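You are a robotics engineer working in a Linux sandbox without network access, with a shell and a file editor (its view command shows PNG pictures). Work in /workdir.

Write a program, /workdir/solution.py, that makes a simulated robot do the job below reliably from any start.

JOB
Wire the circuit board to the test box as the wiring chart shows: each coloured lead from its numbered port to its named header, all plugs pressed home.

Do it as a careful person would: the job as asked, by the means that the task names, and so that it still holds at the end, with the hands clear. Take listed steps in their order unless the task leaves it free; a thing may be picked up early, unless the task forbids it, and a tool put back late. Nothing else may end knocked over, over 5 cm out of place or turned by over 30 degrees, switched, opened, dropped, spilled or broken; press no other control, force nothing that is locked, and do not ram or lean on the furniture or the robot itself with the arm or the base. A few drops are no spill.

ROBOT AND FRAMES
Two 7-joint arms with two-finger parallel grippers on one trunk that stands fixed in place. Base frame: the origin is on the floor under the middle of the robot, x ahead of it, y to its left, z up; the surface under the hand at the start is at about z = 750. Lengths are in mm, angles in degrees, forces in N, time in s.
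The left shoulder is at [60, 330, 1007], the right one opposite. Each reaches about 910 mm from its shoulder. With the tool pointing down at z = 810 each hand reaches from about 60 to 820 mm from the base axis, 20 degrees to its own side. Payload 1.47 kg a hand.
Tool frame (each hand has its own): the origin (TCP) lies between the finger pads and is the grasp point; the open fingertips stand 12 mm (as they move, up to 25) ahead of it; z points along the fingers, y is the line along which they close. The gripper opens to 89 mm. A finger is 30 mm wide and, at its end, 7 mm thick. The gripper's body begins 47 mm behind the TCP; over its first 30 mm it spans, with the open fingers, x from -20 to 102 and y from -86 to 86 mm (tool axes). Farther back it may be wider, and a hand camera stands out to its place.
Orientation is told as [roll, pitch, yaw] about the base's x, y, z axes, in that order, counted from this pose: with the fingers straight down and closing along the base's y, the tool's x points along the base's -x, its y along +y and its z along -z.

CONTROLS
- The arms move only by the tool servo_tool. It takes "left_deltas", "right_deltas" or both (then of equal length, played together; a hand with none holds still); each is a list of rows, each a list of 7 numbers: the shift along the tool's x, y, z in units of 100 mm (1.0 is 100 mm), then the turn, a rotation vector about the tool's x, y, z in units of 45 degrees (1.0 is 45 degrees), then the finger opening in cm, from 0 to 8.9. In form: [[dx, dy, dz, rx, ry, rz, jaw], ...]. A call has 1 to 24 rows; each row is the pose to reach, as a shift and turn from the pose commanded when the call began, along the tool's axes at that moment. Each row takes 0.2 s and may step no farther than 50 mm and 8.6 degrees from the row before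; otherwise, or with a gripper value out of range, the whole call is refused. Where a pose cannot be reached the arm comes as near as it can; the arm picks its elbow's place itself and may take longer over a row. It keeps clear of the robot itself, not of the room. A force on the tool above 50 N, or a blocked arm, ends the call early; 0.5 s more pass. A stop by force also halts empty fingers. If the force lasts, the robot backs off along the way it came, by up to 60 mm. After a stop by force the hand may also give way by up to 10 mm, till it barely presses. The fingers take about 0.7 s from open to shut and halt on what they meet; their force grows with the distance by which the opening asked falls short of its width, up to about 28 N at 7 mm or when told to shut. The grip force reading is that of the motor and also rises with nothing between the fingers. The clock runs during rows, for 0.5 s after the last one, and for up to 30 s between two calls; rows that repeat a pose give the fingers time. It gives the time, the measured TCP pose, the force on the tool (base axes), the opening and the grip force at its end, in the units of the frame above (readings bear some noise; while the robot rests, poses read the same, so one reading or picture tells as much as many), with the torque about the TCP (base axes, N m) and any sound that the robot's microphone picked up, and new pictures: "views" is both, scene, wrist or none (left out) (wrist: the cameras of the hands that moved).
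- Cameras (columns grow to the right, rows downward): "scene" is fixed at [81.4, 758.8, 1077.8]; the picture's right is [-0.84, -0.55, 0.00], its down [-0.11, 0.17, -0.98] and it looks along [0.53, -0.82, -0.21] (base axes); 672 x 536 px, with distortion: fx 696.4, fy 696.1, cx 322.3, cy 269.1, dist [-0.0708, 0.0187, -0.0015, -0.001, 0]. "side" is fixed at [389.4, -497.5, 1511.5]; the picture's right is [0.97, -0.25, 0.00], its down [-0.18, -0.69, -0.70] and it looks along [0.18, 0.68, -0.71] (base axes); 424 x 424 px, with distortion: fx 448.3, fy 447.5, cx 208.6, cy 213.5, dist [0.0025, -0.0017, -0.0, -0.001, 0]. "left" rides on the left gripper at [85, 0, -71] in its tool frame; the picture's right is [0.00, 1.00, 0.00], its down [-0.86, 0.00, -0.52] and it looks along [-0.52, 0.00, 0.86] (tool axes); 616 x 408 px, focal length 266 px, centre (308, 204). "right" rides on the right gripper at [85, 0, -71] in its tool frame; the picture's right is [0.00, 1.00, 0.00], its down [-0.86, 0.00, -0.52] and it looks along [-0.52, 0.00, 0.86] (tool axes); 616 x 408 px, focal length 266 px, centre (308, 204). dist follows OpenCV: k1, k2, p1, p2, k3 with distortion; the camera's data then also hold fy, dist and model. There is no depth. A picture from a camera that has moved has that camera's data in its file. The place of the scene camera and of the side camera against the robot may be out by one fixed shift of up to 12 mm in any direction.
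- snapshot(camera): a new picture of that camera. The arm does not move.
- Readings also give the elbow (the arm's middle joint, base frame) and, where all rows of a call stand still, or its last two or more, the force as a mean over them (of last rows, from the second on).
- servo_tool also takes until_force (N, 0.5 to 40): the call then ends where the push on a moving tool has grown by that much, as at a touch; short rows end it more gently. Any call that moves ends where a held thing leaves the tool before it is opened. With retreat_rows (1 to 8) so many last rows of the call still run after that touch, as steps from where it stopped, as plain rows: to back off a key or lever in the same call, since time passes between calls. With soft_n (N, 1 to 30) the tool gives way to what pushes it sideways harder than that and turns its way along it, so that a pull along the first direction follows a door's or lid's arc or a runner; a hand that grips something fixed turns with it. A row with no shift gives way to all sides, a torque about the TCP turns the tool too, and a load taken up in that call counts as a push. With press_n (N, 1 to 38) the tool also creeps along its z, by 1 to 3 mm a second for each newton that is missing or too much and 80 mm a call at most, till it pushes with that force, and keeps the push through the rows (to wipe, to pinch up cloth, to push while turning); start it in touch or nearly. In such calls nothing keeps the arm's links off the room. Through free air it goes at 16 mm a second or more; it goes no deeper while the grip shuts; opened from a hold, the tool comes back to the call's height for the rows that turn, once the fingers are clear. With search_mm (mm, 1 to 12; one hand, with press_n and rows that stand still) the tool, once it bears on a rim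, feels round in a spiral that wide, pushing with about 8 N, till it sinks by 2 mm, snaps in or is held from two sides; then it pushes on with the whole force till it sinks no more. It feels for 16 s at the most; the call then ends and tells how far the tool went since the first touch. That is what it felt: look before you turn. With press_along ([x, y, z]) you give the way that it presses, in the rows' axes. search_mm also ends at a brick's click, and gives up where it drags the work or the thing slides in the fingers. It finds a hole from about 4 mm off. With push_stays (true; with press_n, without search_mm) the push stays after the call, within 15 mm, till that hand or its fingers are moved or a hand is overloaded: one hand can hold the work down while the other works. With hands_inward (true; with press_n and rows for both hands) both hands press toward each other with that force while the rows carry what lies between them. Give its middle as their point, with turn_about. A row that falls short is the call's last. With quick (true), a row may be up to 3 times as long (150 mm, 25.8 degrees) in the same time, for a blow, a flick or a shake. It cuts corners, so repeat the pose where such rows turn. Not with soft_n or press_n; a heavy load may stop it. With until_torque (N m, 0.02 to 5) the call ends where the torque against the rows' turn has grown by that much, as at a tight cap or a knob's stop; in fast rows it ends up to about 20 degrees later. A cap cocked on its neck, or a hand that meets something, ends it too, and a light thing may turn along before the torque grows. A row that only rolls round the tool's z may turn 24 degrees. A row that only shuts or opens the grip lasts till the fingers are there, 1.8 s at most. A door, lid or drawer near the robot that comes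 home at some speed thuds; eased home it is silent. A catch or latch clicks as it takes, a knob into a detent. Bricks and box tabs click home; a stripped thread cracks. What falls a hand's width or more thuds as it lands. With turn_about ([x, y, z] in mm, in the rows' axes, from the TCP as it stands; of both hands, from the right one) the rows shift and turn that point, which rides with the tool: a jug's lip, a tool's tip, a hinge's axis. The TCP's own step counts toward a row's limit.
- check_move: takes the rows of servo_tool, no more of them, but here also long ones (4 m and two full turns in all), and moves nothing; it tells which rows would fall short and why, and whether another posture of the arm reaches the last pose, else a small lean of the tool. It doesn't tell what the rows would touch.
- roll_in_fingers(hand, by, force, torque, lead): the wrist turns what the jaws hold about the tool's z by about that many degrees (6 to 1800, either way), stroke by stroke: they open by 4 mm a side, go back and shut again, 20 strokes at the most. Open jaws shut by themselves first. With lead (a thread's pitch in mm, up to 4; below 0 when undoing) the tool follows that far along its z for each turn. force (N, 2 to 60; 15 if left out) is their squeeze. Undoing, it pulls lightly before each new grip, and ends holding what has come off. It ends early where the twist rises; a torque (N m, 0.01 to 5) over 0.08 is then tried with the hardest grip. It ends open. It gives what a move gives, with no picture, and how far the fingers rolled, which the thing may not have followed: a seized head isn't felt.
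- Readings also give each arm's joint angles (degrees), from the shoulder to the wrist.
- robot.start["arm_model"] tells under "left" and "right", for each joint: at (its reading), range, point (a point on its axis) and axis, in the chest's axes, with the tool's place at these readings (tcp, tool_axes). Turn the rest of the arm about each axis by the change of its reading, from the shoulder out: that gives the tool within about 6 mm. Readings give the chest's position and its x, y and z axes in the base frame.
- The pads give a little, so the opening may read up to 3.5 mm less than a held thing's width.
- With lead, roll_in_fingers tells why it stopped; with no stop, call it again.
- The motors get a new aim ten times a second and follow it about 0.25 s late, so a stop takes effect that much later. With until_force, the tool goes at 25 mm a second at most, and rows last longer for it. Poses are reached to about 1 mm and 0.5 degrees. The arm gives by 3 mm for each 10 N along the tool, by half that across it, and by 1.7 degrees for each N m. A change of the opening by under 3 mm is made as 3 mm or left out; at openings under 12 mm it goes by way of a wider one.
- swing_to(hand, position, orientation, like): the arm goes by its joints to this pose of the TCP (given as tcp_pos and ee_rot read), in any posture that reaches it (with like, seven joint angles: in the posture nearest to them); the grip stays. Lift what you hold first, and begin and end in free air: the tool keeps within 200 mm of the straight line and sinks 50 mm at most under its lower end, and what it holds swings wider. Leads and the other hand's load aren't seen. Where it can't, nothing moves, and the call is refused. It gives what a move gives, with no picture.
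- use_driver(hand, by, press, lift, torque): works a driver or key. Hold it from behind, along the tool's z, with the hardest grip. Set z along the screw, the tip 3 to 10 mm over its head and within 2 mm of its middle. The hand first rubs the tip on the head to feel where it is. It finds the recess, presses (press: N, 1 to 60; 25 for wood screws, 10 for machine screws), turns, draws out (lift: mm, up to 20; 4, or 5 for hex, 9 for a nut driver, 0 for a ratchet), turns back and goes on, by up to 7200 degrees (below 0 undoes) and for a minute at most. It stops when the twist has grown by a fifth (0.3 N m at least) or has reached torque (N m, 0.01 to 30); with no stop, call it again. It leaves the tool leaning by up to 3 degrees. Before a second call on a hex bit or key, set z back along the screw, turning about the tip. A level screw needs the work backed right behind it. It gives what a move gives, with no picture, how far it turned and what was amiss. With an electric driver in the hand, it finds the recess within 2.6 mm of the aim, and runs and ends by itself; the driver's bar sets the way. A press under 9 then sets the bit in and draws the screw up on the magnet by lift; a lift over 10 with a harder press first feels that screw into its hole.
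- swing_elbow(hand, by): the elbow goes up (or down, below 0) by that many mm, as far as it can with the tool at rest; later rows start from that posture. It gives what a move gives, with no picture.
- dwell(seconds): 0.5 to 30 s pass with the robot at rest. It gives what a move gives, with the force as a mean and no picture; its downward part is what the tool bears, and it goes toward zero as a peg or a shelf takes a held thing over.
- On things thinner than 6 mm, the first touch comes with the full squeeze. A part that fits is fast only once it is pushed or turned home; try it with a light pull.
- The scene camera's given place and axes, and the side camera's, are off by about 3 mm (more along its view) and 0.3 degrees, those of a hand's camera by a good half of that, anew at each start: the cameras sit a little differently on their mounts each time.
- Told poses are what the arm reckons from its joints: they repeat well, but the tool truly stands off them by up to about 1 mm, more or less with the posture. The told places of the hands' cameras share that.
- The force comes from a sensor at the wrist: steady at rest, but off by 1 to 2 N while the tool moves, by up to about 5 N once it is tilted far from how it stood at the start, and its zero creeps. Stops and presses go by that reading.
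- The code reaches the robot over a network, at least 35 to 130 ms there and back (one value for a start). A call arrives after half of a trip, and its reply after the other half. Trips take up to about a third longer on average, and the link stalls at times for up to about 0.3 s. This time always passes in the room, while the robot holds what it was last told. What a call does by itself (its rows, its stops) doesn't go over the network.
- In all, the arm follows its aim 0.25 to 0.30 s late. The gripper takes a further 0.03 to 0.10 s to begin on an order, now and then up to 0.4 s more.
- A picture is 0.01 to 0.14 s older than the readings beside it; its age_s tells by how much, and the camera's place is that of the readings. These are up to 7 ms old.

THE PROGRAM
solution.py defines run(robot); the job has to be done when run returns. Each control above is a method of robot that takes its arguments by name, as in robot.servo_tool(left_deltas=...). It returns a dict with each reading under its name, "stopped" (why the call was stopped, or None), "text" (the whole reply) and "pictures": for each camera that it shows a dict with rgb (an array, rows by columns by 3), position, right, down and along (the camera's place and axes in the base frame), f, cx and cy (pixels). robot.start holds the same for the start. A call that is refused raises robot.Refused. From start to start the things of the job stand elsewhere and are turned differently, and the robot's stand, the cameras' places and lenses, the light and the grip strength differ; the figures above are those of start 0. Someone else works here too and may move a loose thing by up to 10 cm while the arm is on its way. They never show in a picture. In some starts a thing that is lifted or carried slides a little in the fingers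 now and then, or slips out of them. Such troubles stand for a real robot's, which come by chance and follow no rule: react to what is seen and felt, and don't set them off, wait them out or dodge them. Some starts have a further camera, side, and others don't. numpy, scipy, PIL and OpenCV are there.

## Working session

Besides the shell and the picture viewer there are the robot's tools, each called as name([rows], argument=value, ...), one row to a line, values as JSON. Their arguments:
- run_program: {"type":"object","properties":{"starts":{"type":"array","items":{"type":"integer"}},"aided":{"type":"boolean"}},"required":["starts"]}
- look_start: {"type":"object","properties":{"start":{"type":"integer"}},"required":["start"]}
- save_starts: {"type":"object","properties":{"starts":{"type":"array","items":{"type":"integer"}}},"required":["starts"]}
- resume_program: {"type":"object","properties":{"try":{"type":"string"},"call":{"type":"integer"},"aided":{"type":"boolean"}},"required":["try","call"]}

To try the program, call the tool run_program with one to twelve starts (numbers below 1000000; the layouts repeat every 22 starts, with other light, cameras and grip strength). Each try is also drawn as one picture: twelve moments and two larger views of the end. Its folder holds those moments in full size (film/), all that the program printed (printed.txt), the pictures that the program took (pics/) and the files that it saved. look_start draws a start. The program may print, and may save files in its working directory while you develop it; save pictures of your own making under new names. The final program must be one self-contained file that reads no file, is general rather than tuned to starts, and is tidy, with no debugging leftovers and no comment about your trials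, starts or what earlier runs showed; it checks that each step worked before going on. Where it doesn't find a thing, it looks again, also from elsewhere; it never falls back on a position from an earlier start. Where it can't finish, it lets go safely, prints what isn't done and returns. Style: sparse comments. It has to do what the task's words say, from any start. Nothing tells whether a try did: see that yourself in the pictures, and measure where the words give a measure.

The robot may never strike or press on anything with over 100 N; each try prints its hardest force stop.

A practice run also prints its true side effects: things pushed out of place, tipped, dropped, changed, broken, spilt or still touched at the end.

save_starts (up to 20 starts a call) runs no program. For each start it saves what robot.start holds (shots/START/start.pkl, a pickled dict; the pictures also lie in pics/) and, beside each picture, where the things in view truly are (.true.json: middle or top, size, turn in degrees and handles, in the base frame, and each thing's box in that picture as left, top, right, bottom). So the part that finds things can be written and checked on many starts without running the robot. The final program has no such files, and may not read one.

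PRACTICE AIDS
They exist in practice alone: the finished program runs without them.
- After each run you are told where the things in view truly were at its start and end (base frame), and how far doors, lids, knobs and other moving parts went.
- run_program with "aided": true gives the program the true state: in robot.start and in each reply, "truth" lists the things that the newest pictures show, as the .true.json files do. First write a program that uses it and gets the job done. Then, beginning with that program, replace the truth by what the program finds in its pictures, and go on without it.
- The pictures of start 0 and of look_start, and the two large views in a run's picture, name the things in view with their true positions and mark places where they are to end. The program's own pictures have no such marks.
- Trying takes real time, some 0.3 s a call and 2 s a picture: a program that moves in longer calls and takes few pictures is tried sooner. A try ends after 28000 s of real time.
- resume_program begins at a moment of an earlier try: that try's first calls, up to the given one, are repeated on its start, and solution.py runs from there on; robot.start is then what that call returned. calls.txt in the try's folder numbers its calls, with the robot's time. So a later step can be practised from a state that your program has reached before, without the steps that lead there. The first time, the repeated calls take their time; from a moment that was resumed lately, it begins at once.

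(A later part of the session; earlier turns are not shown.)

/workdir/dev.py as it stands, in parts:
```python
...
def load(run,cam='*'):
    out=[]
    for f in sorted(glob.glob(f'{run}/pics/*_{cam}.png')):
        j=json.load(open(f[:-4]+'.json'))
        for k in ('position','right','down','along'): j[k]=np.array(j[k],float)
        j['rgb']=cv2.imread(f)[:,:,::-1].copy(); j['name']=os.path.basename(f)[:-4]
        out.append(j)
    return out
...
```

```bash
cd /workdir && cat src/c_rig.py; cat spy.py
```

```text
HAND_SPHERES = np.array([[0, 0, 0, 28], [0, 0, -60, 55], [0, 0, -115, 55], [0, 0, -170, 52], [88, 0, -82, 32]])


class Arm:
    """Batched kinematics of one arm in the base frame."""

    def __init__(self, model, chest):
        self.at = np.radians(model['at'])
        self.low, self.high = np.radians(model['range']).T
        self.points = np.array(model['point']) + chest
        self.joints = unit(model['axis'])
        self.tcp = np.array(model['tcp']) + chest
        self.tool = spin(rotvec(np.array(model['tool_axes']).T))
        self.cross = skew(self.joints)

    def forward(self, q):
        R, shift = np.tile(np.eye(3), (len(q), 1, 1)), np.zeros((len(q), 3))
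        points, axes = np.empty((2, len(q), 7, 3))
        for j, K in enumerate(self.cross):
            points[:, j], axes[:, j] = R @ self.points[j] + shift, R @ self.joints[j]
            d = (q[:, j] - self.at[j])[:, None, None]
            R = R @ (np.eye(3) + np.sin(d) * K + (1 - np.cos(d)) * (K @ K))
            shift = points[:, j] - R @ self.points[j]
        return R @ self.tcp + shift, R @ self.tool, points, axes

    def solve(self, q, p, R, rounds=14):
        """Joint angles near q for these poses, the last joint left unbounded, and how far they miss (mm)."""
        p, R = np.reshape(p, (-1, 3)), np.reshape(R, (-1, 3, 3))
        q = np.broadcast_to(q, (len(p), 7)).copy()
        for _ in range(rounds):
            tcp, tool, points, axes = self.forward(q)
            error = np.concatenate([(p - tcp) / 300, rotvec(R @ tool.transpose(0, 2, 1))], 1)
            J = np.concatenate([np.cross(axes, tcp[:, None] - points) / 300, axes], 2)
            step = (J @ np.linalg.solve(J.transpose(0, 2, 1) @ J + 2e-3 * np.eye(6), error[..., None]))[..., 0]
            q += step / np.maximum(1, np.abs(step).max(1, keepdims=True) / 0.5)
            q[:, :6] = np.clip(q[:, :6], self.low[:6], self.high[:6])
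        return q, norm(error) * 300


def wrap(angle):
    return (angle + np.pi) % (2 * np.pi) - np.pi


class Rig:
    """The robot, spoken to in the fixture's frame."""

    def __init__(self, robot):
        self.robot = robot
        self.reading = robot.start
        chest = np.array(robot.start['chest position'])
        self.arms = {hand: Arm(robot.start['arm_model'][hand], chest) for hand in HANDS}
        self.jaw = {hand: self.opening(hand) for hand in HANDS}
        self.calibration = Calibration()

    def pose(self, hand):
        return self.calibration.to_fixture(*told_pose(self.reading, hand))

    def opening(self, hand):
        return self.reading[hand + '_gripper_width']

    def force(self, hand):
        return np.array(self.reading[hand + '_ft_force']) @ self.calibration.axes()

    def angles(self, hand):
        return np.radians(self.reading[hand + '_joint angles'])

    def heard(self, *sounds):
        lines = [line for line in self.reading['text'].splitlines() if line.startswith('heard')]
        return any(sound in line for line in lines for sound in sounds)

    def natural(self, hand, p, R):
        """Joint angles for base-frame poses with the elbow up, and how far they miss."""
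        arm, R = self.arms[hand], np.reshape(R, (-1, 3, 3))
        wrist = np.reshape(p, (-1, 3)) - R[:, :, 2] * 200 - arm.points[0]
        seed = np.tile(np.radians([0, 25, 0, 100, 0, 55, 0]), (len(R), 1))
        seed[:, 0] = np.arctan2(wrist[:, 1], wrist[:, 0]) * arm.joints[0, 2]
        tool = arm.forward(seed)[1]
        twist = np.einsum('hi,hij->hj', (swing(R[:, :, 2], tool[:, :, 2]) @ R)[:, :, 0], tool)
        seed[:, 6] = np.arctan2(twist[:, 1], twist[:, 0]) * np.sign(arm.joints[6] @ arm.tool[:, 2])
        q, miss = arm.solve(seed, p, R)
        q[:, 6] = wrap(q[:, 6])
        return q, miss

    def reach_cost(self, hand, p, R):
        """Zero for comfortable poses, infinite for those out of reach."""
        arm = self.arms[hand]
        q, miss = self.natural(hand, *self.calibration.to_base(p, R))
        room = np.degrees(np.minimum(q - arm.low, arm.high - q))
        stretch = norm(arm.forward(q)[2][:, 5] - arm.points[0])
        cost = np.maximum(0, 1 - room.min(1) / 35) * 4 + np.maximum(0, stretch - 600) / 10
        cost += ramp((25 - np.degrees(q[:, 5])) / 25) * 3
        return np.where((miss < 1) & (room.min(1) > 12) & (stretch < 640) & (q[:, 5] > 0), cost, np.inf)

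    def spheres(self, hand, path):
        """Per pose, the middles of spheres that cover the hand and forearm."""
        p, R = map(np.array, zip(*path))
        arm = self.arms[hand]
        joints = self.calibration.to_fixture(arm.forward(self.natural(hand, *self.calibration.to_base(p, R))[0])[2])[0]
        forearm = np.linspace(joints[:, 5], joints[:, 3], 5, axis=1)
        return np.concatenate([carried(HAND_SPHERES[:, :3], (p, R)), forearm], 1)

    def in_turn(self, paths):
        """The same paths, one of them put off for as long as it takes to keep the arms apart."""
        paths = {hand: [self.pose(hand)] + path for hand, path in paths.items()}
        left, right = (self.spheres(hand, paths[hand]) for hand in HANDS)
        radii = np.r_[HAND_SPHERES[:, 3], [60] * 5]
        gaps = (norm(left[:, None, :, None] - right[:, None]) - radii - radii[:, None]).min((2, 3))
        wanted = min(30, gaps[0, 0], gaps[-1, -1]) - 3

        def rating(wait):
            rows = np.arange(sum(gaps.shape))
            gap = gaps[np.clip(rows - max(wait, 0), 0, len(left) - 1), np.clip(rows + min(wait, 0), 0, len(right) - 1)]
            return max(wanted - gap.min(), 0), abs(wait)

        wait = min(range(-len(left), len(right) + 1), key=rating)
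        if wait or rating(wait)[0]: log('in turn', wait, rating(0)[0], rating(wait)[0])  # dev
        return {hand: path[:1] * max(wait * SIDE[hand], 0) + path[1:] for hand, path in paths.items()}

    def is_twisted(self, hand):
        """Whether an arm that reaches well forward has wound its shoulder or wrist round."""
        q = np.degrees(self.angles(hand))
        return q[1] < 0 or q[5] < 0 or np.abs(q[[0, 2, 4]]).max() > 100

    def untwist(self, hand, pose):
        """Go to this pose by the joints, into the arm's plain posture."""
        p, R = self.calibration.to_base(*pose)
        angles = Rotation.from_matrix(R @ DOWN_POSE).as_euler('xyz', degrees=True)
        self.reading = self.robot.swing_to(hand=hand, position=p.tolist(), orientation=angles.tolist(),
                                           like=np.degrees(self.natural(hand, p, R)[0][0]).tolist())

    def route(self, hand, stops, step=45.0, degrees=8.0):
        """Rows through the stops, rolling the way that the last joint allows."""
        p0, R0 = self.pose(hand)
        arm, q, path = self.arms[hand], self.angles(hand), []
        for p1, R1 in stops:
            lean = rotvec(swing(R0[:, 2], R1[:, 2]))
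            short = rotvec((spin(lean) @ R0).T @ R1)[2]
            for roll in (short, short - math.copysign(2 * np.pi, short)):
                count = math.ceil(max(norm(p1 - p0) / step, np.degrees(np.hypot(norm(lean), roll)) / degrees, 1))
                leg = [(p0 + (p1 - p0) * t, spin(lean * t) @ R0 @ spin(UP * roll * t))
                       for t in np.linspace(0, 1, count + 1)[1:]]
                end = q
                for pose in leg[::-4][::-1]:
                    end = arm.solve(end, *self.calibration.to_base(*pose), rounds=4)[0][0]
                if abs(end[6]) < np.pi + 0.1:
                    break
            path += leg
            p0, R0, q = p1, R1, end
        return path

    def rows(self, hand, path):
        p0, R0 = self.pose(hand)
        return [[*map(float, np.r_[(p - p0) @ R0 / 100, np.degrees(rotvec(R0.T @ R)) / 45]),
                 float(min(self.jaw[hand], 89) / 10)] for p, R in path]

    def play(self, paths, hold=0, look=False, **options):
        """Run the hands' paths together; gives why the arms stopped early, or None."""
        count = max(map(len, paths.values())) + hold
        paths = {hand: path + path[-1:] * (count - len(path)) for hand, path in paths.items()}
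        for first in range(0, count, 24):
            deltas = {hand + '_deltas': self.rows(hand, path[first:first + 24]) for hand, path in paths.items()}
            if look and first + 24 >= count:
                options['views'] = 'wrist'
            self.reading = self.robot.servo_tool(**deltas, **options)
            if self.reading['stopped']:
                return self.reading['stopped']
            if first + 24 < count and any(norm(self.pose(hand)[0] - path[first + 23][0]) > 4
                                          for hand, path in paths.items()):
                return 'fell short'
        return None

    def move(self, hand, *stops, jaw=None, step=45.0, degrees=8.0, **options):
        if jaw is not None:
            self.jaw[hand] = jaw
        return self.play({hand: self.route(hand, stops or [self.pose(hand)], step, degrees)}, **options)

    def bear(self, hand, R, force):
        """Shift the yielding arm's aim so that the force on the tool comes near the given one."""
        p = self.pose(hand)[0]
        stiff = unit(self.calibration.to_fixture(self.arms[hand].points[0])[0] - p)
        excess = self.force(hand) - force
        step = 0.68 * excess - 0.42 * stiff * (stiff @ excess)
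        return self.move(hand, (p + step / max(1, norm(step) / 14), R), step=5, hold=1,
                         until_force=float(min(norm(excess) + 10, 40)))

    def view(self, hand):
        if hand not in self.reading['pictures']:
            return View(self.robot.snapshot(camera=hand)['pictures'][hand], hand, self.reading)
        return View(self.reading['pictures'][hand], hand, self.reading)


def camera_at(position, R):
    return np.array(position, float) - R @ CAM_POS, R
import pickle, time, traceback
np.set_printoptions(precision=1, suppress=True, linewidth=220)
_run = run
SPY = {'n': 0, 't': 0}
def log(*a):
    a = ['STOP ' + x.split(': ', 1)[-1][:32] if isinstance(x, str) and x.startswith('stopped') else x for x in a]
    a = [round(float(x), 2) if isinstance(x, (float, np.floating)) else x for x in a]
    print(f"[{SPY['n']} t={SPY['t']:.0f} r={time.time() - SPY['t0']:.0f} c={time.process_time():.0f}]", *a, file=SPY['log'], flush=True)
def describe(k):
    if k is None: return None
    if isinstance(k, Firming): return f'{k.cost:.1f} {k.hand[0]} FIRM {k.plug.socket.name.replace(" ","")} tilt{between(k.pose[1][:,2],-UP):.0f}'
    if isinstance(k, Tug): return f"{k.cost:.1f} {k.hand[0]} TUG {COLOURS[k.plug.colour]} {k.plug.pos} fit{k.plug.fit:.1f} at {shifted(k.pose, UP * TIP)[0]} tilt{between(k.pose[1][:,2],-UP):.0f}"
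    g=k.grip;return f"{k.cost:.1f} {k.hand[0]} {COLOURS[k.plug.colour]} {k.plug.pos} {k.way} w{g.width[0]:.0f} o{k.opening:.0f} a{g.area[0]:.0f} r{g.rear[0]:.0f} f{g.front[0]:.0f} ang{g.angle()[0]:.0f} tilt{between(k.pose[1][:,2],-UP):.0f} roll{k.roll:.0f}"
def keep(tag, obj):
    def strip(o):
        if isinstance(o, View):
            return {k: v for k, v in o.__dict__.items() if k in ('hand', 'f', 'centre', 'pos', 'axes', 'grippers', 'limbs', 'file', 'told_pos', 'told_axes', 'reading')}
        if isinstance(o, Socket): return o.name
        if isinstance(o, (list, tuple)): return [strip(x) for x in o]
        if isinstance(o, dict): return {strip(k): strip(v) for k, v in o.items()}
        if hasattr(o, '__dataclass_fields__'): return {k: strip(v) for k, v in o.__dict__.items()}
        return o
    with open('keep.pkl', 'ab') as f: pickle.dump((tag, SPY['n'], strip(obj)), f)
_vinit = View.__init__
def _vi(self, picture, hand, reading):
    _vinit(self, picture, hand, reading); self.file = picture.get('file', '000_' + hand)
View.__init__ = _vi
class Spy:
    def __init__(self, robot):
        self._r = robot; self.start = robot.start; self.Refused = robot.Refused
    def __getattr__(self, name):
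        f = getattr(self._r, name)
        def call(**kw):
            SPY['n'] += 1
            r = f(**kw)
            SPY['t'] = r.get('t', SPY['t'])
            for l in r.get('text', '').splitlines():
                if l.startswith('heard') and l != 'heard: snap': log('   ', l.upper())
            for c, p in (r.get('pictures') or {}).items(): p['file'] = f"{SPY['n']:03d}_{c}"
            with open('calls.pkl', 'ab') as o:
                pickle.dump((SPY['n'], name, kw, {**r, 'pictures': {c: {k: v for k, v in p.items() if k != 'rgb'} for c, p in (r.get('pictures') or {}).items()}}), o)
            return r
        return call
def _perform(self, step, _p=Job.perform):
    try: _p(self, step)
    except Exception:
        log(traceback.format_exc()); self.recover(); self.setbacks.steps.append(step)
Job.perform = _perform
def run(robot):
    SPY['log'] = open('log.txt', 'w'); SPY['t0'] = time.time()
    with open('calls.pkl', 'wb') as o: pickle.dump((0, 'start', {}, {**robot.start, 'pictures': {c: {k: v for k, v in p.items() if k != 'rgb'} for c, p in robot.start['pictures'].items()}}), o)
    try:
        _run(Spy(robot))
    except Exception:
        log(traceback.format_exc()); print(traceback.format_exc()[-300:])
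    import resource
    log('end', resource.getrusage(resource.RUSAGE_SELF).ru_maxrss // 1024, 'MB')
```

```bash
cd /workdir && cat > t36.py <<'E'
import sys,pickle,glob
import numpy as np
np.set_printoptions(precision=0,suppress=True,linewidth=220)
def calls(run):
    a,b=run.split('.')
    f=open(f'runs/{int(a):03d}_start{b}/calls.pkl','rb');out={}
    while True:
        try: c=pickle.load(f)
        except EOFError: return out
        out[c[0]]=c
if __name__=='__main__':
    run,lo,hi=sys.argv[1].split(':')
    C=calls(run)
    for n in range(int(lo),int(hi)+1):
        _,name,kw,r=C[n]
        if 'left_tcp_pos' not in r: continue
        print(n,name,[k[0]+str(len(v)) for k,v in kw.items() if k.endswith('deltas')],'t',r['t'],r['stopped'])
        for h in ('left','right'):
            print('   ',h[0],np.array(r[h+'_tcp_pos']),np.array(r[h+'_ee_rot']),'el',np.array(r[h+'_elbow']),'q',np.array(r[h+'_joint angles']),'F',np.array(r[h+'_ft_force']))
        if len(sys.argv)>2: print(r['text'][:600])
E
python t36.py 17.64:348:357; python t36.py 17.64:350:352 x; python t36.py 17.64:391:398
```

```text
348 servo_tool ['l3'] t 1106.2 None
    l [726. 134. 840.] [  -0.    1. -179.] el [ 313.  241. 1135.] q [21. 54. -9. 57.  7. 69. 14.] F [ 1. -0. -0.]
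    r [676.  -5. 908.] [-59.   0. 160.] el [ 237. -222. 1220.] q [ 37.  35. -24.  98.  96.  52. -28.] F [0. 2. 1.]
349 servo_tool ['l4'] t 1112.9 None
    l [722. 135. 977.] [  -0.    1. -179.] el [ 330.  249. 1103.] q [ 19.  61. -13.  22.  11.  97.  15.] F [ 0. -0. -0.]
    r [676.  -5. 908.] [-59.   0. 160.] el [ 237. -222. 1220.] q [ 37.  35. -24.  98.  96.  52. -28.] F [0. 2. 0.]
350 servo_tool ['l1'] t 1113.9 None
    l [722. 135. 977.] [  -0.    1. -179.] el [ 330.  249. 1103.] q [ 19.  61. -13.  22.  11.  97.  15.] F [ 0.  0. -0.]
    r [676.  -5. 908.] [-59.   0. 160.] el [ 237. -222. 1220.] q [ 37.  35. -24.  98.  96.  52. -28.] F [0. 2. 1.]
351 servo_tool ['l9', 'r9'] t 1117.7 stopped in row 9 (left hand): the arm was blocked; the commanded pose is now the measured one
    l [703. 140. 974.] [  -1.    1. -179.] el [ 348.  261. 1034.] q [ 16.  75. -12.  -5.  12. 109.  17.] F [ 1. -0. -0.]
    r [536. -49. 939.] [ -7.  25. 177.] el [  99. -258. 1293.] q [ 97.   9. -66. 127.  -2.  25.  36.] F [-0.  0.  0.]
352 servo_tool ['l8', 'r8'] t 1119.0 None
    l [703. 140. 974.] [  -1.    1. -179.] el [ 348.  260. 1034.] q [ 16.  75. -12.  -4.  12. 109.  17.] F [ 0. -0. -0.]
    r [500. -61. 936.] [-10.  28. 175.] el [ 112. -341. 1300.] q [100.  -8. -68. 136. -39.  23.  66.] F [0. 0. 0.]
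353 servo_tool ['l5', 'r5'] t 1120.0 None
    l [703. 140. 974.] [  -1.    1. -179.] el [ 348.  261. 1034.] q [ 16.  75. -12.  -5.  12. 109.  17.] F [ 0. -0. -0.]
    r [537. -78. 943.] [-14.  23. 175.] el [ 124. -336. 1298.] q [120.  -7. -92. 132. -17.  22.  43.] F [0. 1. 0.]
354 servo_tool ['l5', 'r5'] t 1121.1 None
    l [703. 140. 974.] [  -1.    1. -179.] el [ 348.  261. 1034.] q [ 16.  75. -12.  -5.  12. 109.  17.] F [ 1. -0. -1.]
    r [564. -74. 949.] [-10.  17. 177.] el [ 173. -356. 1281.] q [ 142.  -17. -112.  118.  -25.   38.   46.] F [-1.  1.  1.]
355 servo_tool ['r9'] t 1124.8 None
    l [703. 140. 974.] [  -1.    1. -179.] el [ 348.  261. 1034.] q [ 16.  75. -12.  -5.  12. 109.  17.] F [ 1. -0. -0.]
    r [ 610. -428. 1066.] [ -0.  -0. 180.] el [ 189. -440. 1252.] q [ 123.  -29. -115.   78.  -26.   89.    7.] F [ 0. -0.  0.]
356 swing_to [] t 1128.3 None
    l [703. 140. 974.] [  -1.    1. -179.] el [ 348.  261. 1034.] q [ 16.  75. -12.  -5.  12. 109.  17.] F [ 0.  0. -0.]
    r [ 611. -427. 1067.] [   0.   -0. -180.] el [ 193. -353. 1272.] q [-10.  17.  -0.  79.  -0.  84. -10.] F [-0. -0.  0.]
357 servo_tool ['l6'] t 1129.7 None
    l [703. 140. 974.] [  -1.    1. -179.] el [ 348.  261. 1034.] q [ 16.  75. -12.  -5.  12. 109.  17.] F [ 1. -0. -0.]
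    r [ 611. -427. 1067.] [   0.   -0. -180.] el [ 193. -353. 1272.] q [-10.  17.  -0.  79.  -0.  84. -10.] F [-0.  0.  0.]
350 servo_tool ['l1'] t 1113.9 None
    l [722. 135. 977.] [  -0.    1. -179.] el [ 330.  249. 1103.] q [ 19.  61. -13.  22.  11.  97.  15.] F [ 0.  0. -0.]
    r [676.  -5. 908.] [-59.   0. 160.] el [ 237. -222. 1220.] q [ 37.  35. -24.  98.  96.  52. -28.] F [0. 2. 1.]
t: 1113.9
left_tcp_pos: [722.2, 135.0, 977.3]
left_ee_rot: [-0.3, 0.8, -179.4]
left_ft_force: [0.4, 0.0, -0.3]
left_mean force: [0.45, -0.18, -0.36]
left_ft_torque: [-0.02, 0.08, 0.04]
left_gripper_width: 30.8
left_gripper_force: 0.0
left_joint angles: [19.1, 61.2, -12.7, 21.8, 10.7, 96.8, 14.9]
left_elbow: [330.0, 248.9, 1102.8]
right_tcp_pos: [676.0, -5.3, 907.7]
right_ee_rot: [-59.4, 0.0, 160.1]
right_ft_force: [0.0, 1.6, 0.6]
right_mean force: [0.06, 1.64, 0.47]
right_ft_torque: [-0.24, 0.05, -0.06]
right_gripper_width: 31.9
right_gripper_force: 0.1
right_joint angles: [37.3, 34.8, -24.0, 
351 servo_tool ['l9', 'r9'] t 1117.7 stopped in row 9 (left hand): the arm was blocked; the commanded pose is now the measured one
    l [703. 140. 974.] [  -1.    1. -179.] el [ 348.  261. 1034.] q [ 16.  75. -12.  -5.  12. 109.  17.] F [ 1. -0. -0.]
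    r [536. -49. 939.] [ -7.  25. 177.] el [  99. -258. 1293.] q [ 97.   9. -66. 127.  -2.  25.  36.] F [-0.  0.  0.]
t: 1117.7
left_tcp_pos: [703.0, 140.1, 974.1]
left_ee_rot: [-0.8, 0.6, -179.4]
left_ft_force: [0.6, -0.1, -0.4]
left_ft_torque: [0.0, 0.1, 0.04]
left_gripper_width: 30.8
left_gripper_force: 0.0
left_joint angles: [15.7, 74.9, -12.5, -4.6, 11.9, 109.3, 17.1]
left_elbow: [348.0, 261.1, 1034.0]
right_tcp_pos: [535.9, -49.1, 939.3]
right_ee_rot: [-6.7, 24.8, 177.3]
right_ft_force: [-0.4, 0.4, 0.3]
right_ft_torque: [-0.11, -0.01, -0.02]
right_gripper_width: 31.9
right_gripper_force: 0.0
right_joint angles: [97.0, 8.8, -65.6, 126.8, -1.5, 25.3, 35.8]
right_elbow: [99.0, -258.1, 1292.9]
left joints a
352 servo_tool ['l8', 'r8'] t 1119.0 None
    l [703. 140. 974.] [  -1.    1. -179.] el [ 348.  260. 1034.] q [ 16.  75. -12.  -4.  12. 109.  17.] F [ 0. -0. -0.]
    r [500. -61. 936.] [-10.  28. 175.] el [ 112. -341. 1300.] q [100.  -8. -68. 136. -39.  23.  66.] F [0. 0. 0.]
t: 1119.0
left_tcp_pos: [703.0, 139.7, 974.1]
left_ee_rot: [-0.8, 0.6, -179.4]
left_ft_force: [0.5, -0.2, -0.4]
left_ft_torque: [0.02, 0.09, 0.04]
left_gripper_width: 30.8
left_gripper_force: 0.0
left_joint angles: [15.8, 74.8, -12.5, -4.5, 11.8, 109.3, 17.1]
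left_elbow: [347.8, 260.0, 1033.8]
left hand out of reach, approached as far as the arm can: row 1 (row 1: joint 4 at its end (1 is at the shoulder); short by 44.0 mm and 5.0 degrees)
right_tcp_pos: [500.4, -61.0, 935.8]
right_ee_rot: [-10.0, 27.5, 175.1]
right_ft_force: [0.0, 0.4, 0.5]
right_ft_torque: [-0.08, 0.05, -0.02]
right_gripper_
391 servo_tool ['l8', 'r8'] t 1175.4 None
    l [703. 140. 974.] [  -1.    1. -179.] el [ 348.  260. 1034.] q [ 16.  75. -12.  -5.  12. 109.  17.] F [ 0. -0. -0.]
    r [ 599. -283. 1019.] [ -6.   6. 179.] el [ 150. -328. 1291.] q [ -2.   7.   5. 101.   5.  66.   2.] F [-0.  1.  0.]
392 servo_tool ['l9', 'r9'] t 1185.8 None
    l [703. 140. 974.] [  -1.    1. -179.] el [ 348.  261. 1034.] q [ 16.  75. -12.  -5.  12. 109.  17.] F [ 0. -0. -0.]
    r [ 602. -316. 1031.] [ -4.   4. 179.] el [ 157. -333. 1288.] q [-4.  9.  4. 97.  4. 70. -0.] F [-0.  0.  0.]
393 servo_tool ['l3'] t 1187.2 None
    l [703. 140. 974.] [  -1.    1. -179.] el [ 348.  261. 1034.] q [ 16.  75. -12.  -5.  12. 109.  17.] F [ 0. -0. -0.]
    r [ 602. -316. 1031.] [ -4.   4. 179.] el [ 157. -333. 1288.] q [-4.  9.  4. 97.  4. 70. -0.] F [-0.  0.  0.]
394 servo_tool ['l4'] t 1190.0 None
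    l [ 701.  140. 1028.] [  -1.    0. -179.] el [ 319.  250. 1130.] q [ 20.  56. -13.  23.  10. 101.  15.] F [ 0. -0. -0.]
    r [ 602. -316. 1031.] [ -4.   4. 179.] el [ 157. -333. 1288.] q [-4.  9.  4. 97.  4. 70. -0.] F [-0.  0.  0.]
395 servo_tool ['l1'] t 1190.9 None
    l [ 701.  140. 1028.] [  -1.    0. -179.] el [ 319.  250. 1130.] q [ 20.  56. -13.  23.  10. 101.  15.] F [ 0. -0. -0.]
    r [ 602. -316. 1031.] [ -4.   4. 179.] el [ 157. -333. 1288.] q [-4.  9.  4. 97.  4. 70. -0.] F [-0.  0.  0.]
396 servo_tool ['r3'] t 1192.3 None
    l [ 701.  140. 1028.] [  -1.    0. -179.] el [ 319.  250. 1130.] q [ 20.  56. -13.  23.  10. 101.  15.] F [ 0. -0. -0.]
    r [ 602. -316. 1031.] [ -4.   4. 179.] el [ 157. -333. 1288.] q [-4.  9.  4. 97.  4. 70. -0.] F [-0.  0.  0.]
397 servo_tool ['r4'] t 1198.8 None
    l [ 701.  140. 1028.] [  -1.    1. -179.] el [ 319.  250. 1130.] q [ 20.  56. -13.  23.  10. 101.  15.] F [ 0. -0. -0.]
    r [ 594. -324. 1171.] [ -4.   4. 179.] el [ 172. -335. 1283.] q [-4. 12.  3. 70.  4. 94.  0.] F [-0.  0.  0.]
398 servo_tool ['r1'] t 1199.6 None
    l [ 701.  140. 1028.] [  -1.    1. -179.] el [ 319.  250. 1130.] q [ 20.  56. -13.  23.  10. 101.  15.] F [ 0. -0. -0.]
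    r [ 594. -324. 1171.] [ -4.   4. 179.] el [ 172. -335. 1283.] q [-4. 12.  3. 70.  4. 94.  0.] F [-0.  0.  0.]
```

View /workdir/runs/017_start64/film/11_2391s.png

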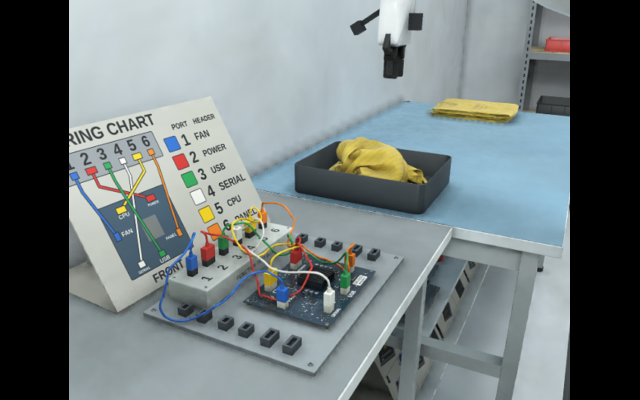

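```bash
cd /workdir && ls shots | tr '\n' ' '; ls shots/20 shots/20/pics; python - <<'E'
import json,glob
for f in glob.glob('/workdir/shots/20/**/*.true.json',recursive=True):
    print(f)
    d=json.load(open(f))
    for t in (d if isinstance(d,list) else d.get('things',d)):
        print('  ',str(t)[:200])
E
```

```text
0 1 10 11 12 13 14 15 16 17 18 19 2 20 21 22 23 3 4 5 6 7 8 9 shots/20:
pics
start.pkl

shots/20/pics:
000_left.json
000_left.png
000_left.true.json
000_right.json
000_right.png
000_right.true.json
000_scene.json
000_scene.png
000_scene.true.json
000_side.json
000_side.png
000_side.true.json
/workdir/shots/20/pics/000_side.true.json
   {'name': 'red lead', 'centre': [594.0, 89.0, 801.0], 'corners': [[664.0, 139.0, 769.0], [510.0, 42.0, 803.0], [528.0, 22.0, 818.0], [673.0, 125.0, 783.0]], 'top_z': 838.0, 'box': [190, 216, 286, 267]}
   {'name': 'red plug', 'centre': [658.0, 97.0, 764.0], 'size': [24.0, 12.0, 37.0], 'yaw': -162.0, 'tilt': 90, 'foot_top_z': [758.0, 770.0], 'box': [266, 250, 280, 268]}
   {'name': 'red plug', 'centre': [509.0, 42.0, 784.0], 'size': [24.0, 12.0, 37.0], 'yaw': 96.0, 'tilt': 2, 'foot_top_z': [765.0, 803.0], 'box': [186, 252, 195, 270]}
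   {'name': 'blue lead', 'centre': [559.0, 78.0, 776.0], 'corners': [[566.0, 156.0, 767.0], [446.0, 30.0, 762.0], [634.0, -20.0, 770.0], [592.0, 147.0, 778.0]], 'top_z': 799.0, 'box': [157, 223, 252, 309
   {'name': 'blue plug', 'centre': [650.0, -30.0, 767.0], 'size': [16.0, 12.0, 37.0], 'yaw': -119.0, 'tilt': 80, 'foot_top_z': [757.0, 777.0], 'box': [248, 308, 266, 327]}
   {'name': 'blue plug', 'centre': [429.0, 34.0, 758.0], 'size': [16.0, 12.0, 37.0], 'yaw': 77.0, 'tilt': 78, 'foot_top_z': [748.0, 768.0], 'box': [140, 256, 158, 268]}
   {'name': 'white lead', 'centre': [603.0, 198.0, 765.0], 'corners': [[670.0, 275.0, 752.0], [462.0, 98.0, 763.0], [462.0, 98.0, 763.0], [697.0, 252.0, 763.0]], 'top_z': 780.0, 'box': [176, 194, 305, 23
   {'name': 'white plug', 'centre': [452.0, 83.0, 760.0], 'size': [16.0, 12.0, 37.0], 'yaw': 144.0, 'tilt': 80, 'foot_top_z': [750.0, 771.0], 'box': [160, 236, 177, 251]}
   {'name': 'white plug', 'centre': [660.0, 162.0, 764.0], 'size': [16.0, 12.0, 37.0], 'yaw': 149.0, 'tilt': 90, 'foot_top_z': [758.0, 770.0], 'box': [272, 225, 287, 240]}
   {'name': 'yellow lead', 'centre': [586.0, -48.0, 777.0], 'corners': [[663.0, 41.0, 793.0], [486.0, -31.0, 779.0], [601.0, -122.0, 760.0], [682.0, 27.0, 805.0]], 'top_z': 805.0, 'box': [167, 276, 284, 
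   {'name': 'yellow plug', 'centre': [519.0, -42.0, 766.0], 'size': [24.0, 12.0, 37.0], 'yaw': -171.0, 'tilt': 80, 'foot_top_z': [757.0, 775.0], 'box': [177, 296, 191, 318]}
   {'name': 'yellow plug', 'centre': [653.0, 41.0, 778.0], 'size': [24.0, 12.0, 37.0], 'yaw': -47.0, 'tilt': 34, 'foot_top_z': [755.0, 800.0], 'box': [257, 272, 275, 288]}
   {'name': 'green lead', 'centre': [530.0, -4.0, 785.0], 'corners': [[470.0, 40.0, 776.0], [465.0, 19.0, 783.0], [541.0, -83.0, 778.0], [599.0, 70.0, 803.0]], 'top_z': 825.0, 'box': [163, 250, 242, 328]
   {'name': 'green plug', 'centre': [599.0, 71.0, 784.0], 'size': [16.0, 12.0, 37.0], 'yaw': -137.0, 'tilt': 1, 'foot_top_z': [765.0, 803.0], 'box': [236, 251, 246, 265]}
   {'name': 'green plug', 'centre': [476.0, 2.0, 766.0], 'size': [16.0, 12.0, 37.0], 'yaw': 155.0, 'tilt': 80, 'foot_top_z': [757.0, 775.0], 'box': [159, 272, 175, 290]}
   {'name': 'orange lead', 'centre': [557.0, -54.0, 779.0], 'corners': [[543.0, 23.0, 803.0], [441.0, -36.0, 756.0], [617.0, -119.0, 781.0], [620.0, -90.0, 774.0]], 'top_z': 823.0, 'box': [143, 264, 234,
/workdir/shots/20/pics/000_scene.true.json
   {'name': 'red lead', 'centre': [594.0, 89.0, 801.0], 'corners': [[664.0, 139.0, 769.0], [510.0, 42.0, 803.0], [528.0, 22.0, 818.0], [673.0, 125.0, 783.0]], 'top_z': 838.0, 'box': [218, 350, 373, 400]}
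   {'name': 'red plug', 'centre': [658.0, 97.0, 764.0], 'size': [24.0, 12.0, 37.0], 'yaw': -162.0, 'tilt': 90, 'foot_top_z': [758.0, 770.0], 'box': [236, 381, 259, 397]}
   {'name': 'red plug', 'centre': [509.0, 42.0, 784.0], 'size': [24.0, 12.0, 37.0], 'yaw': 96.0, 'tilt': 2, 'foot_top_z': [765.0, 803.0], 'box': [362, 370, 379, 402]}
   {'name': 'blue lead', 'centre': [559.0, 78.0, 776.0], 'corners': [[566.0, 156.0, 767.0], [446.0, 30.0, 762.0], [634.0, -20.0, 770.0], [592.0, 147.0, 778.0]], 'top_z': 799.0, 'box': [263, 360, 422, 423
   {'name': 'blue plug', 'centre': [650.0, -30.0, 767.0], 'size': [16.0, 12.0, 37.0], 'yaw': -119.0, 'tilt': 80, 'foot_top_z': [757.0, 777.0], 'box': [301, 353, 318, 366]}
   {'name': 'blue plug', 'centre': [429.0, 34.0, 758.0], 'size': [16.0, 12.0, 37.0], 'yaw': 77.0, 'tilt': 78, 'foot_top_z': [748.0, 768.0], 'box': [420, 408, 448, 429]}
   {'name': 'white lead', 'centre': [603.0, 198.0, 765.0], 'corners': [[670.0, 275.0, 752.0], [462.0, 98.0, 763.0], [462.0, 98.0, 763.0], [697.0, 252.0, 763.0]], 'top_z': 780.0, 'box': [125, 407, 383, 45
   {'name': 'white plug', 'centre': [452.0, 83.0, 760.0], 'size': [16.0, 12.0, 37.0], 'yaw': 144.0, 'tilt': 80, 'foot_top_z': [750.0, 771.0], 'box': [382, 419, 413, 435]}
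   {'name': 'white plug', 'centre': [660.0, 162.0, 764.0], 'size': [16.0, 12.0, 37.0], 'yaw': 149.0, 'tilt': 90, 'foot_top_z': [758.0, 770.0], 'box': [196, 398, 227, 415]}
   {'name': 'yellow lead', 'centre': [586.0, -48.0, 777.0], 'corners': [[663.0, 41.0, 793.0], [486.0, -31.0, 779.0], [601.0, -122.0, 760.0], [682.0, 27.0, 805.0]], 'top_z': 805.0, 'box': [263, 338, 417, 
   {'name': 'yellow plug', 'centre': [519.0, -42.0, 766.0], 'size': [24.0, 12.0, 37.0], 'yaw': -171.0, 'tilt': 80, 'foot_top_z': [757.0, 775.0], 'box': [385, 369, 406, 381]}
   {'name': 'yellow plug', 'centre': [653.0, 41.0, 778.0], 'size': [24.0, 12.0, 37.0], 'yaw': -47.0, 'tilt': 34, 'foot_top_z': [755.0, 800.0], 'box': [269, 353, 286, 380]}
   {'name': 'green lead', 'centre': [530.0, -4.0, 785.0], 'corners': [[470.0, 40.0, 776.0], [465.0, 19.0, 783.0], [541.0, -83.0, 778.0], [599.0, 70.0, 803.0]], 'top_z': 825.0, 'box': [295, 344, 413, 400]
   {'name': 'green plug', 'centre': [599.0, 71.0, 784.0], 'size': [16.0, 12.0, 37.0], 'yaw': -137.0, 'tilt': 1, 'foot_top_z': [765.0, 803.0], 'box': [290, 363, 304, 392]}
   {'name': 'green plug', 'centre': [476.0, 2.0, 766.0], 'size': [16.0, 12.0, 37.0], 'yaw': 155.0, 'tilt': 80, 'foot_top_z': [757.0, 775.0], 'box': [397, 388, 423, 401]}
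   {'name': 'orange lead', 'centre': [557.0, -54.0, 779.0], 'corners': [[543.0, 23.0, 803.0], [441.0, -36.0, 756.0], [617.0, -119.0, 781.0], [620.0, -90.0, 774.0]], 'top_z': 823.0, 'box': [338, 336, 449,
/workdir/shots/20/pics/000_right.true.json
   {'name': 'red lead', 'centre': [594.0, 89.0, 801.0], 'corners': [[664.0, 139.0, 769.0], [510.0, 42.0, 803.0], [528.0, 22.0, 818.0], [673.0, 125.0, 783.0]], 'top_z': 838.0, 'box': [404, 172, 483, 257]}
   {'name': 'red plug', 'centre': [658.0, 97.0, 764.0], 'size': [24.0, 12.0, 37.0], 'yaw': -162.0, 'tilt': 90, 'foot_top_z': [758.0, 770.0], 'box': [414, 234, 438, 251]}
   {'name': 'red plug', 'centre': [509.0, 42.0, 784.0], 'size': [24.0, 12.0, 37.0], 'yaw': 96.0, 'tilt': 2, 'foot_top_z': [765.0, 803.0], 'box': [406, 159, 429, 175]}
   {'name': 'blue lead', 'centre': [559.0, 78.0, 776.0], 'corners': [[566.0, 156.0, 767.0], [446.0, 30.0, 762.0], [634.0, -20.0, 770.0], [592.0, 147.0, 778.0]], 'top_z': 799.0, 'box': [360, 115, 482, 234
   {'name': 'blue plug', 'centre': [650.0, -30.0, 767.0], 'size': [16.0, 12.0, 37.0], 'yaw': -119.0, 'tilt': 80, 'foot_top_z': [757.0, 777.0], 'box': [345, 232, 362, 247]}
   {'name': 'blue plug', 'centre': [429.0, 34.0, 758.0], 'size': [16.0, 12.0, 37.0], 'yaw': 77.0, 'tilt': 78, 'foot_top_z': [748.0, 768.0], 'box': [407, 84, 427, 116]}
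   {'name': 'white lead', 'centre': [603.0, 198.0, 765.0], 'corners': [[670.0, 275.0, 752.0], [462.0, 98.0, 763.0], [462.0, 98.0, 763.0], [697.0, 252.0, 763.0]], 'top_z': 780.0, 'box': [460, 128, 525, 26
   {'name': 'white plug', 'centre': [452.0, 83.0, 760.0], 'size': [16.0, 12.0, 37.0], 'yaw': 144.0, 'tilt': 80, 'foot_top_z': [750.0, 771.0], 'box': [437, 108, 463, 130]}
   {'name': 'white plug', 'centre': [660.0, 162.0, 764.0], 'size': [16.0, 12.0, 37.0], 'yaw': 149.0, 'tilt': 90, 'foot_top_z': [758.0, 770.0], 'box': [454, 236, 474, 251]}
   {'name': 'yellow lead', 'centre': [586.0, -48.0, 777.0], 'corners': [[663.0, 41.0, 793.0], [486.0, -31.0, 779.0], [601.0, -122.0, 760.0], [682.0, 27.0, 805.0]], 'top_z': 805.0, 'box': [297, 147, 399, 
   {'name': 'yellow plug', 'centre': [519.0, -42.0, 766.0], 'size': [24.0, 12.0, 37.0], 'yaw': -171.0, 'tilt': 80, 'foot_top_z': [757.0, 775.0], 'box': [340, 158, 366, 177]}
   {'name': 'yellow plug', 'centre': [653.0, 41.0, 778.0], 'size': [24.0, 12.0, 37.0], 'yaw': -47.0, 'tilt': 34, 'foot_top_z': [755.0, 800.0], 'box': [388, 234, 406, 256]}
   {'name': 'green lead', 'centre': [530.0, -4.0, 785.0], 'corners': [[470.0, 40.0, 776.0], [465.0, 19.0, 783.0], [541.0, -83.0, 778.0], [599.0, 70.0, 803.0]], 'top_z': 825.0, 'box': [323, 131, 431, 233]
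   {'name': 'green plug', 'centre': [599.0, 71.0, 784.0], 'size': [16.0, 12.0, 37.0], 'yaw': -137.0, 'tilt': 1, 'foot_top_z': [765.0, 803.0], 'box': [415, 212, 432, 229]}
   {'name': 'green plug', 'centre': [476.0, 2.0, 766.0], 'size': [16.0, 12.0, 37.0], 'yaw': 155.0, 'tilt': 80, 'foot_top_z': [757.0, 775.0], 'box': [374, 129, 401, 148]}
   {'name': 'orange lead', 'centre': [557.0, -54.0, 779.0], 'corners': [[543.0, 23.0, 803.0], [441.0, -36.0, 756.0], [617.0, -119.0, 781.0], [620.0, -90.0, 774.0]], 'top_z': 823.0, 'box': [298, 109, 406,
/workdir/shots/20/pics/000_left.true.json
   {'name': 'red lead', 'centre': [594.0, 89.0, 801.0], 'corners': [[664.0, 139.0, 769.0], [510.0, 42.0, 803.0], [528.0, 22.0, 818.0], [673.0, 125.0, 783.0]], 'top_z': 838.0, 'box': [173, 199, 278, 280]}
   {'name': 'red plug', 'centre': [658.0, 97.0, 764.0], 'size': [24.0, 12.0, 37.0], 'yaw': -162.0, 'tilt': 90, 'foot_top_z': [758.0, 770.0], 'box': [240, 256, 263, 272]}
   {'name': 'red plug', 'centre': [509.0, 42.0, 784.0], 'size': [24.0, 12.0, 37.0], 'yaw': 96.0, 'tilt': 2, 'foot_top_z': [765.0, 803.0], 'box': [184, 184, 209, 202]}
   {'name': 'blue lead', 'centre': [559.0, 78.0, 776.0], 'corners': [[566.0, 156.0, 767.0], [446.0, 30.0, 762.0], [634.0, -20.0, 770.0], [592.0, 147.0, 778.0]], 'top_z': 799.0, 'box': [178, 142, 288, 257
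   {'name': 'blue plug', 'centre': [650.0, -30.0, 767.0], 'size': [16.0, 12.0, 37.0], 'yaw': -119.0, 'tilt': 80, 'foot_top_z': [757.0, 777.0]}
   {'name': 'blue plug', 'centre': [429.0, 34.0, 758.0], 'size': [16.0, 12.0, 37.0], 'yaw': 77.0, 'tilt': 78, 'foot_top_z': [748.0, 768.0], 'box': [175, 111, 193, 142]}
   {'name': 'white lead', 'centre': [603.0, 198.0, 765.0], 'corners': [[670.0, 275.0, 752.0], [462.0, 98.0, 763.0], [462.0, 98.0, 763.0], [697.0, 252.0, 763.0]], 'top_z': 780.0, 'box': [237, 153, 357, 28
   {'name': 'white plug', 'centre': [452.0, 83.0, 760.0], 'size': [16.0, 12.0, 37.0], 'yaw': 144.0, 'tilt': 80, 'foot_top_z': [750.0, 771.0], 'box': [211, 134, 239, 156]}
   {'name': 'white plug', 'centre': [660.0, 162.0, 764.0], 'size': [16.0, 12.0, 37.0], 'yaw': 149.0, 'tilt': 90, 'foot_top_z': [758.0, 770.0], 'box': [280, 258, 301, 272]}
   {'name': 'yellow lead', 'centre': [586.0, -48.0, 777.0], 'corners': [[663.0, 41.0, 793.0], [486.0, -31.0, 779.0], [601.0, -122.0, 760.0], [682.0, 27.0, 805.0]], 'top_z': 805.0, 'box': [105, 174, 216, 
   {'name': 'yellow plug', 'centre': [519.0, -42.0, 766.0], 'size': [24.0, 12.0, 37.0], 'yaw': -171.0, 'tilt': 80, 'foot_top_z': [757.0, 775.0], 'box': [129, 183, 157, 202]}
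   {'name': 'yellow plug', 'centre': [653.0, 41.0, 778.0], 'size': [24.0, 12.0, 37.0], 'yaw': -47.0, 'tilt': 34, 'foot_top_z': [755.0, 800.0], 'box': [209, 259, 224, 279]}
   {'name': 'green lead', 'centre': [530.0, -4.0, 785.0], 'corners': [[470.0, 40.0, 776.0], [465.0, 19.0, 783.0], [541.0, -83.0, 778.0], [599.0, 70.0, 803.0]], 'top_z': 825.0, 'box': [112, 159, 226, 260]
   {'name': 'green plug', 'centre': [599.0, 71.0, 784.0], 'size': [16.0, 12.0, 37.0], 'yaw': -137.0, 'tilt': 1, 'foot_top_z': [765.0, 803.0], 'box': [220, 235, 236, 254]}
   {'name': 'green plug', 'centre': [476.0, 2.0, 766.0], 'size': [16.0, 12.0, 37.0], 'yaw': 155.0, 'tilt': 80, 'foot_top_z': [757.0, 775.0], 'box': [152, 154, 180, 174]}
   {'name': 'orange lead', 'centre': [557.0, -54.0, 779.0], 'corners': [[543.0, 23.0, 803.0], [441.0, -36.0, 756.0], [617.0, -119.0, 781.0], [620.0, -90.0, 774.0]], 'top_z': 823.0, 'box': [102, 136, 185,
```

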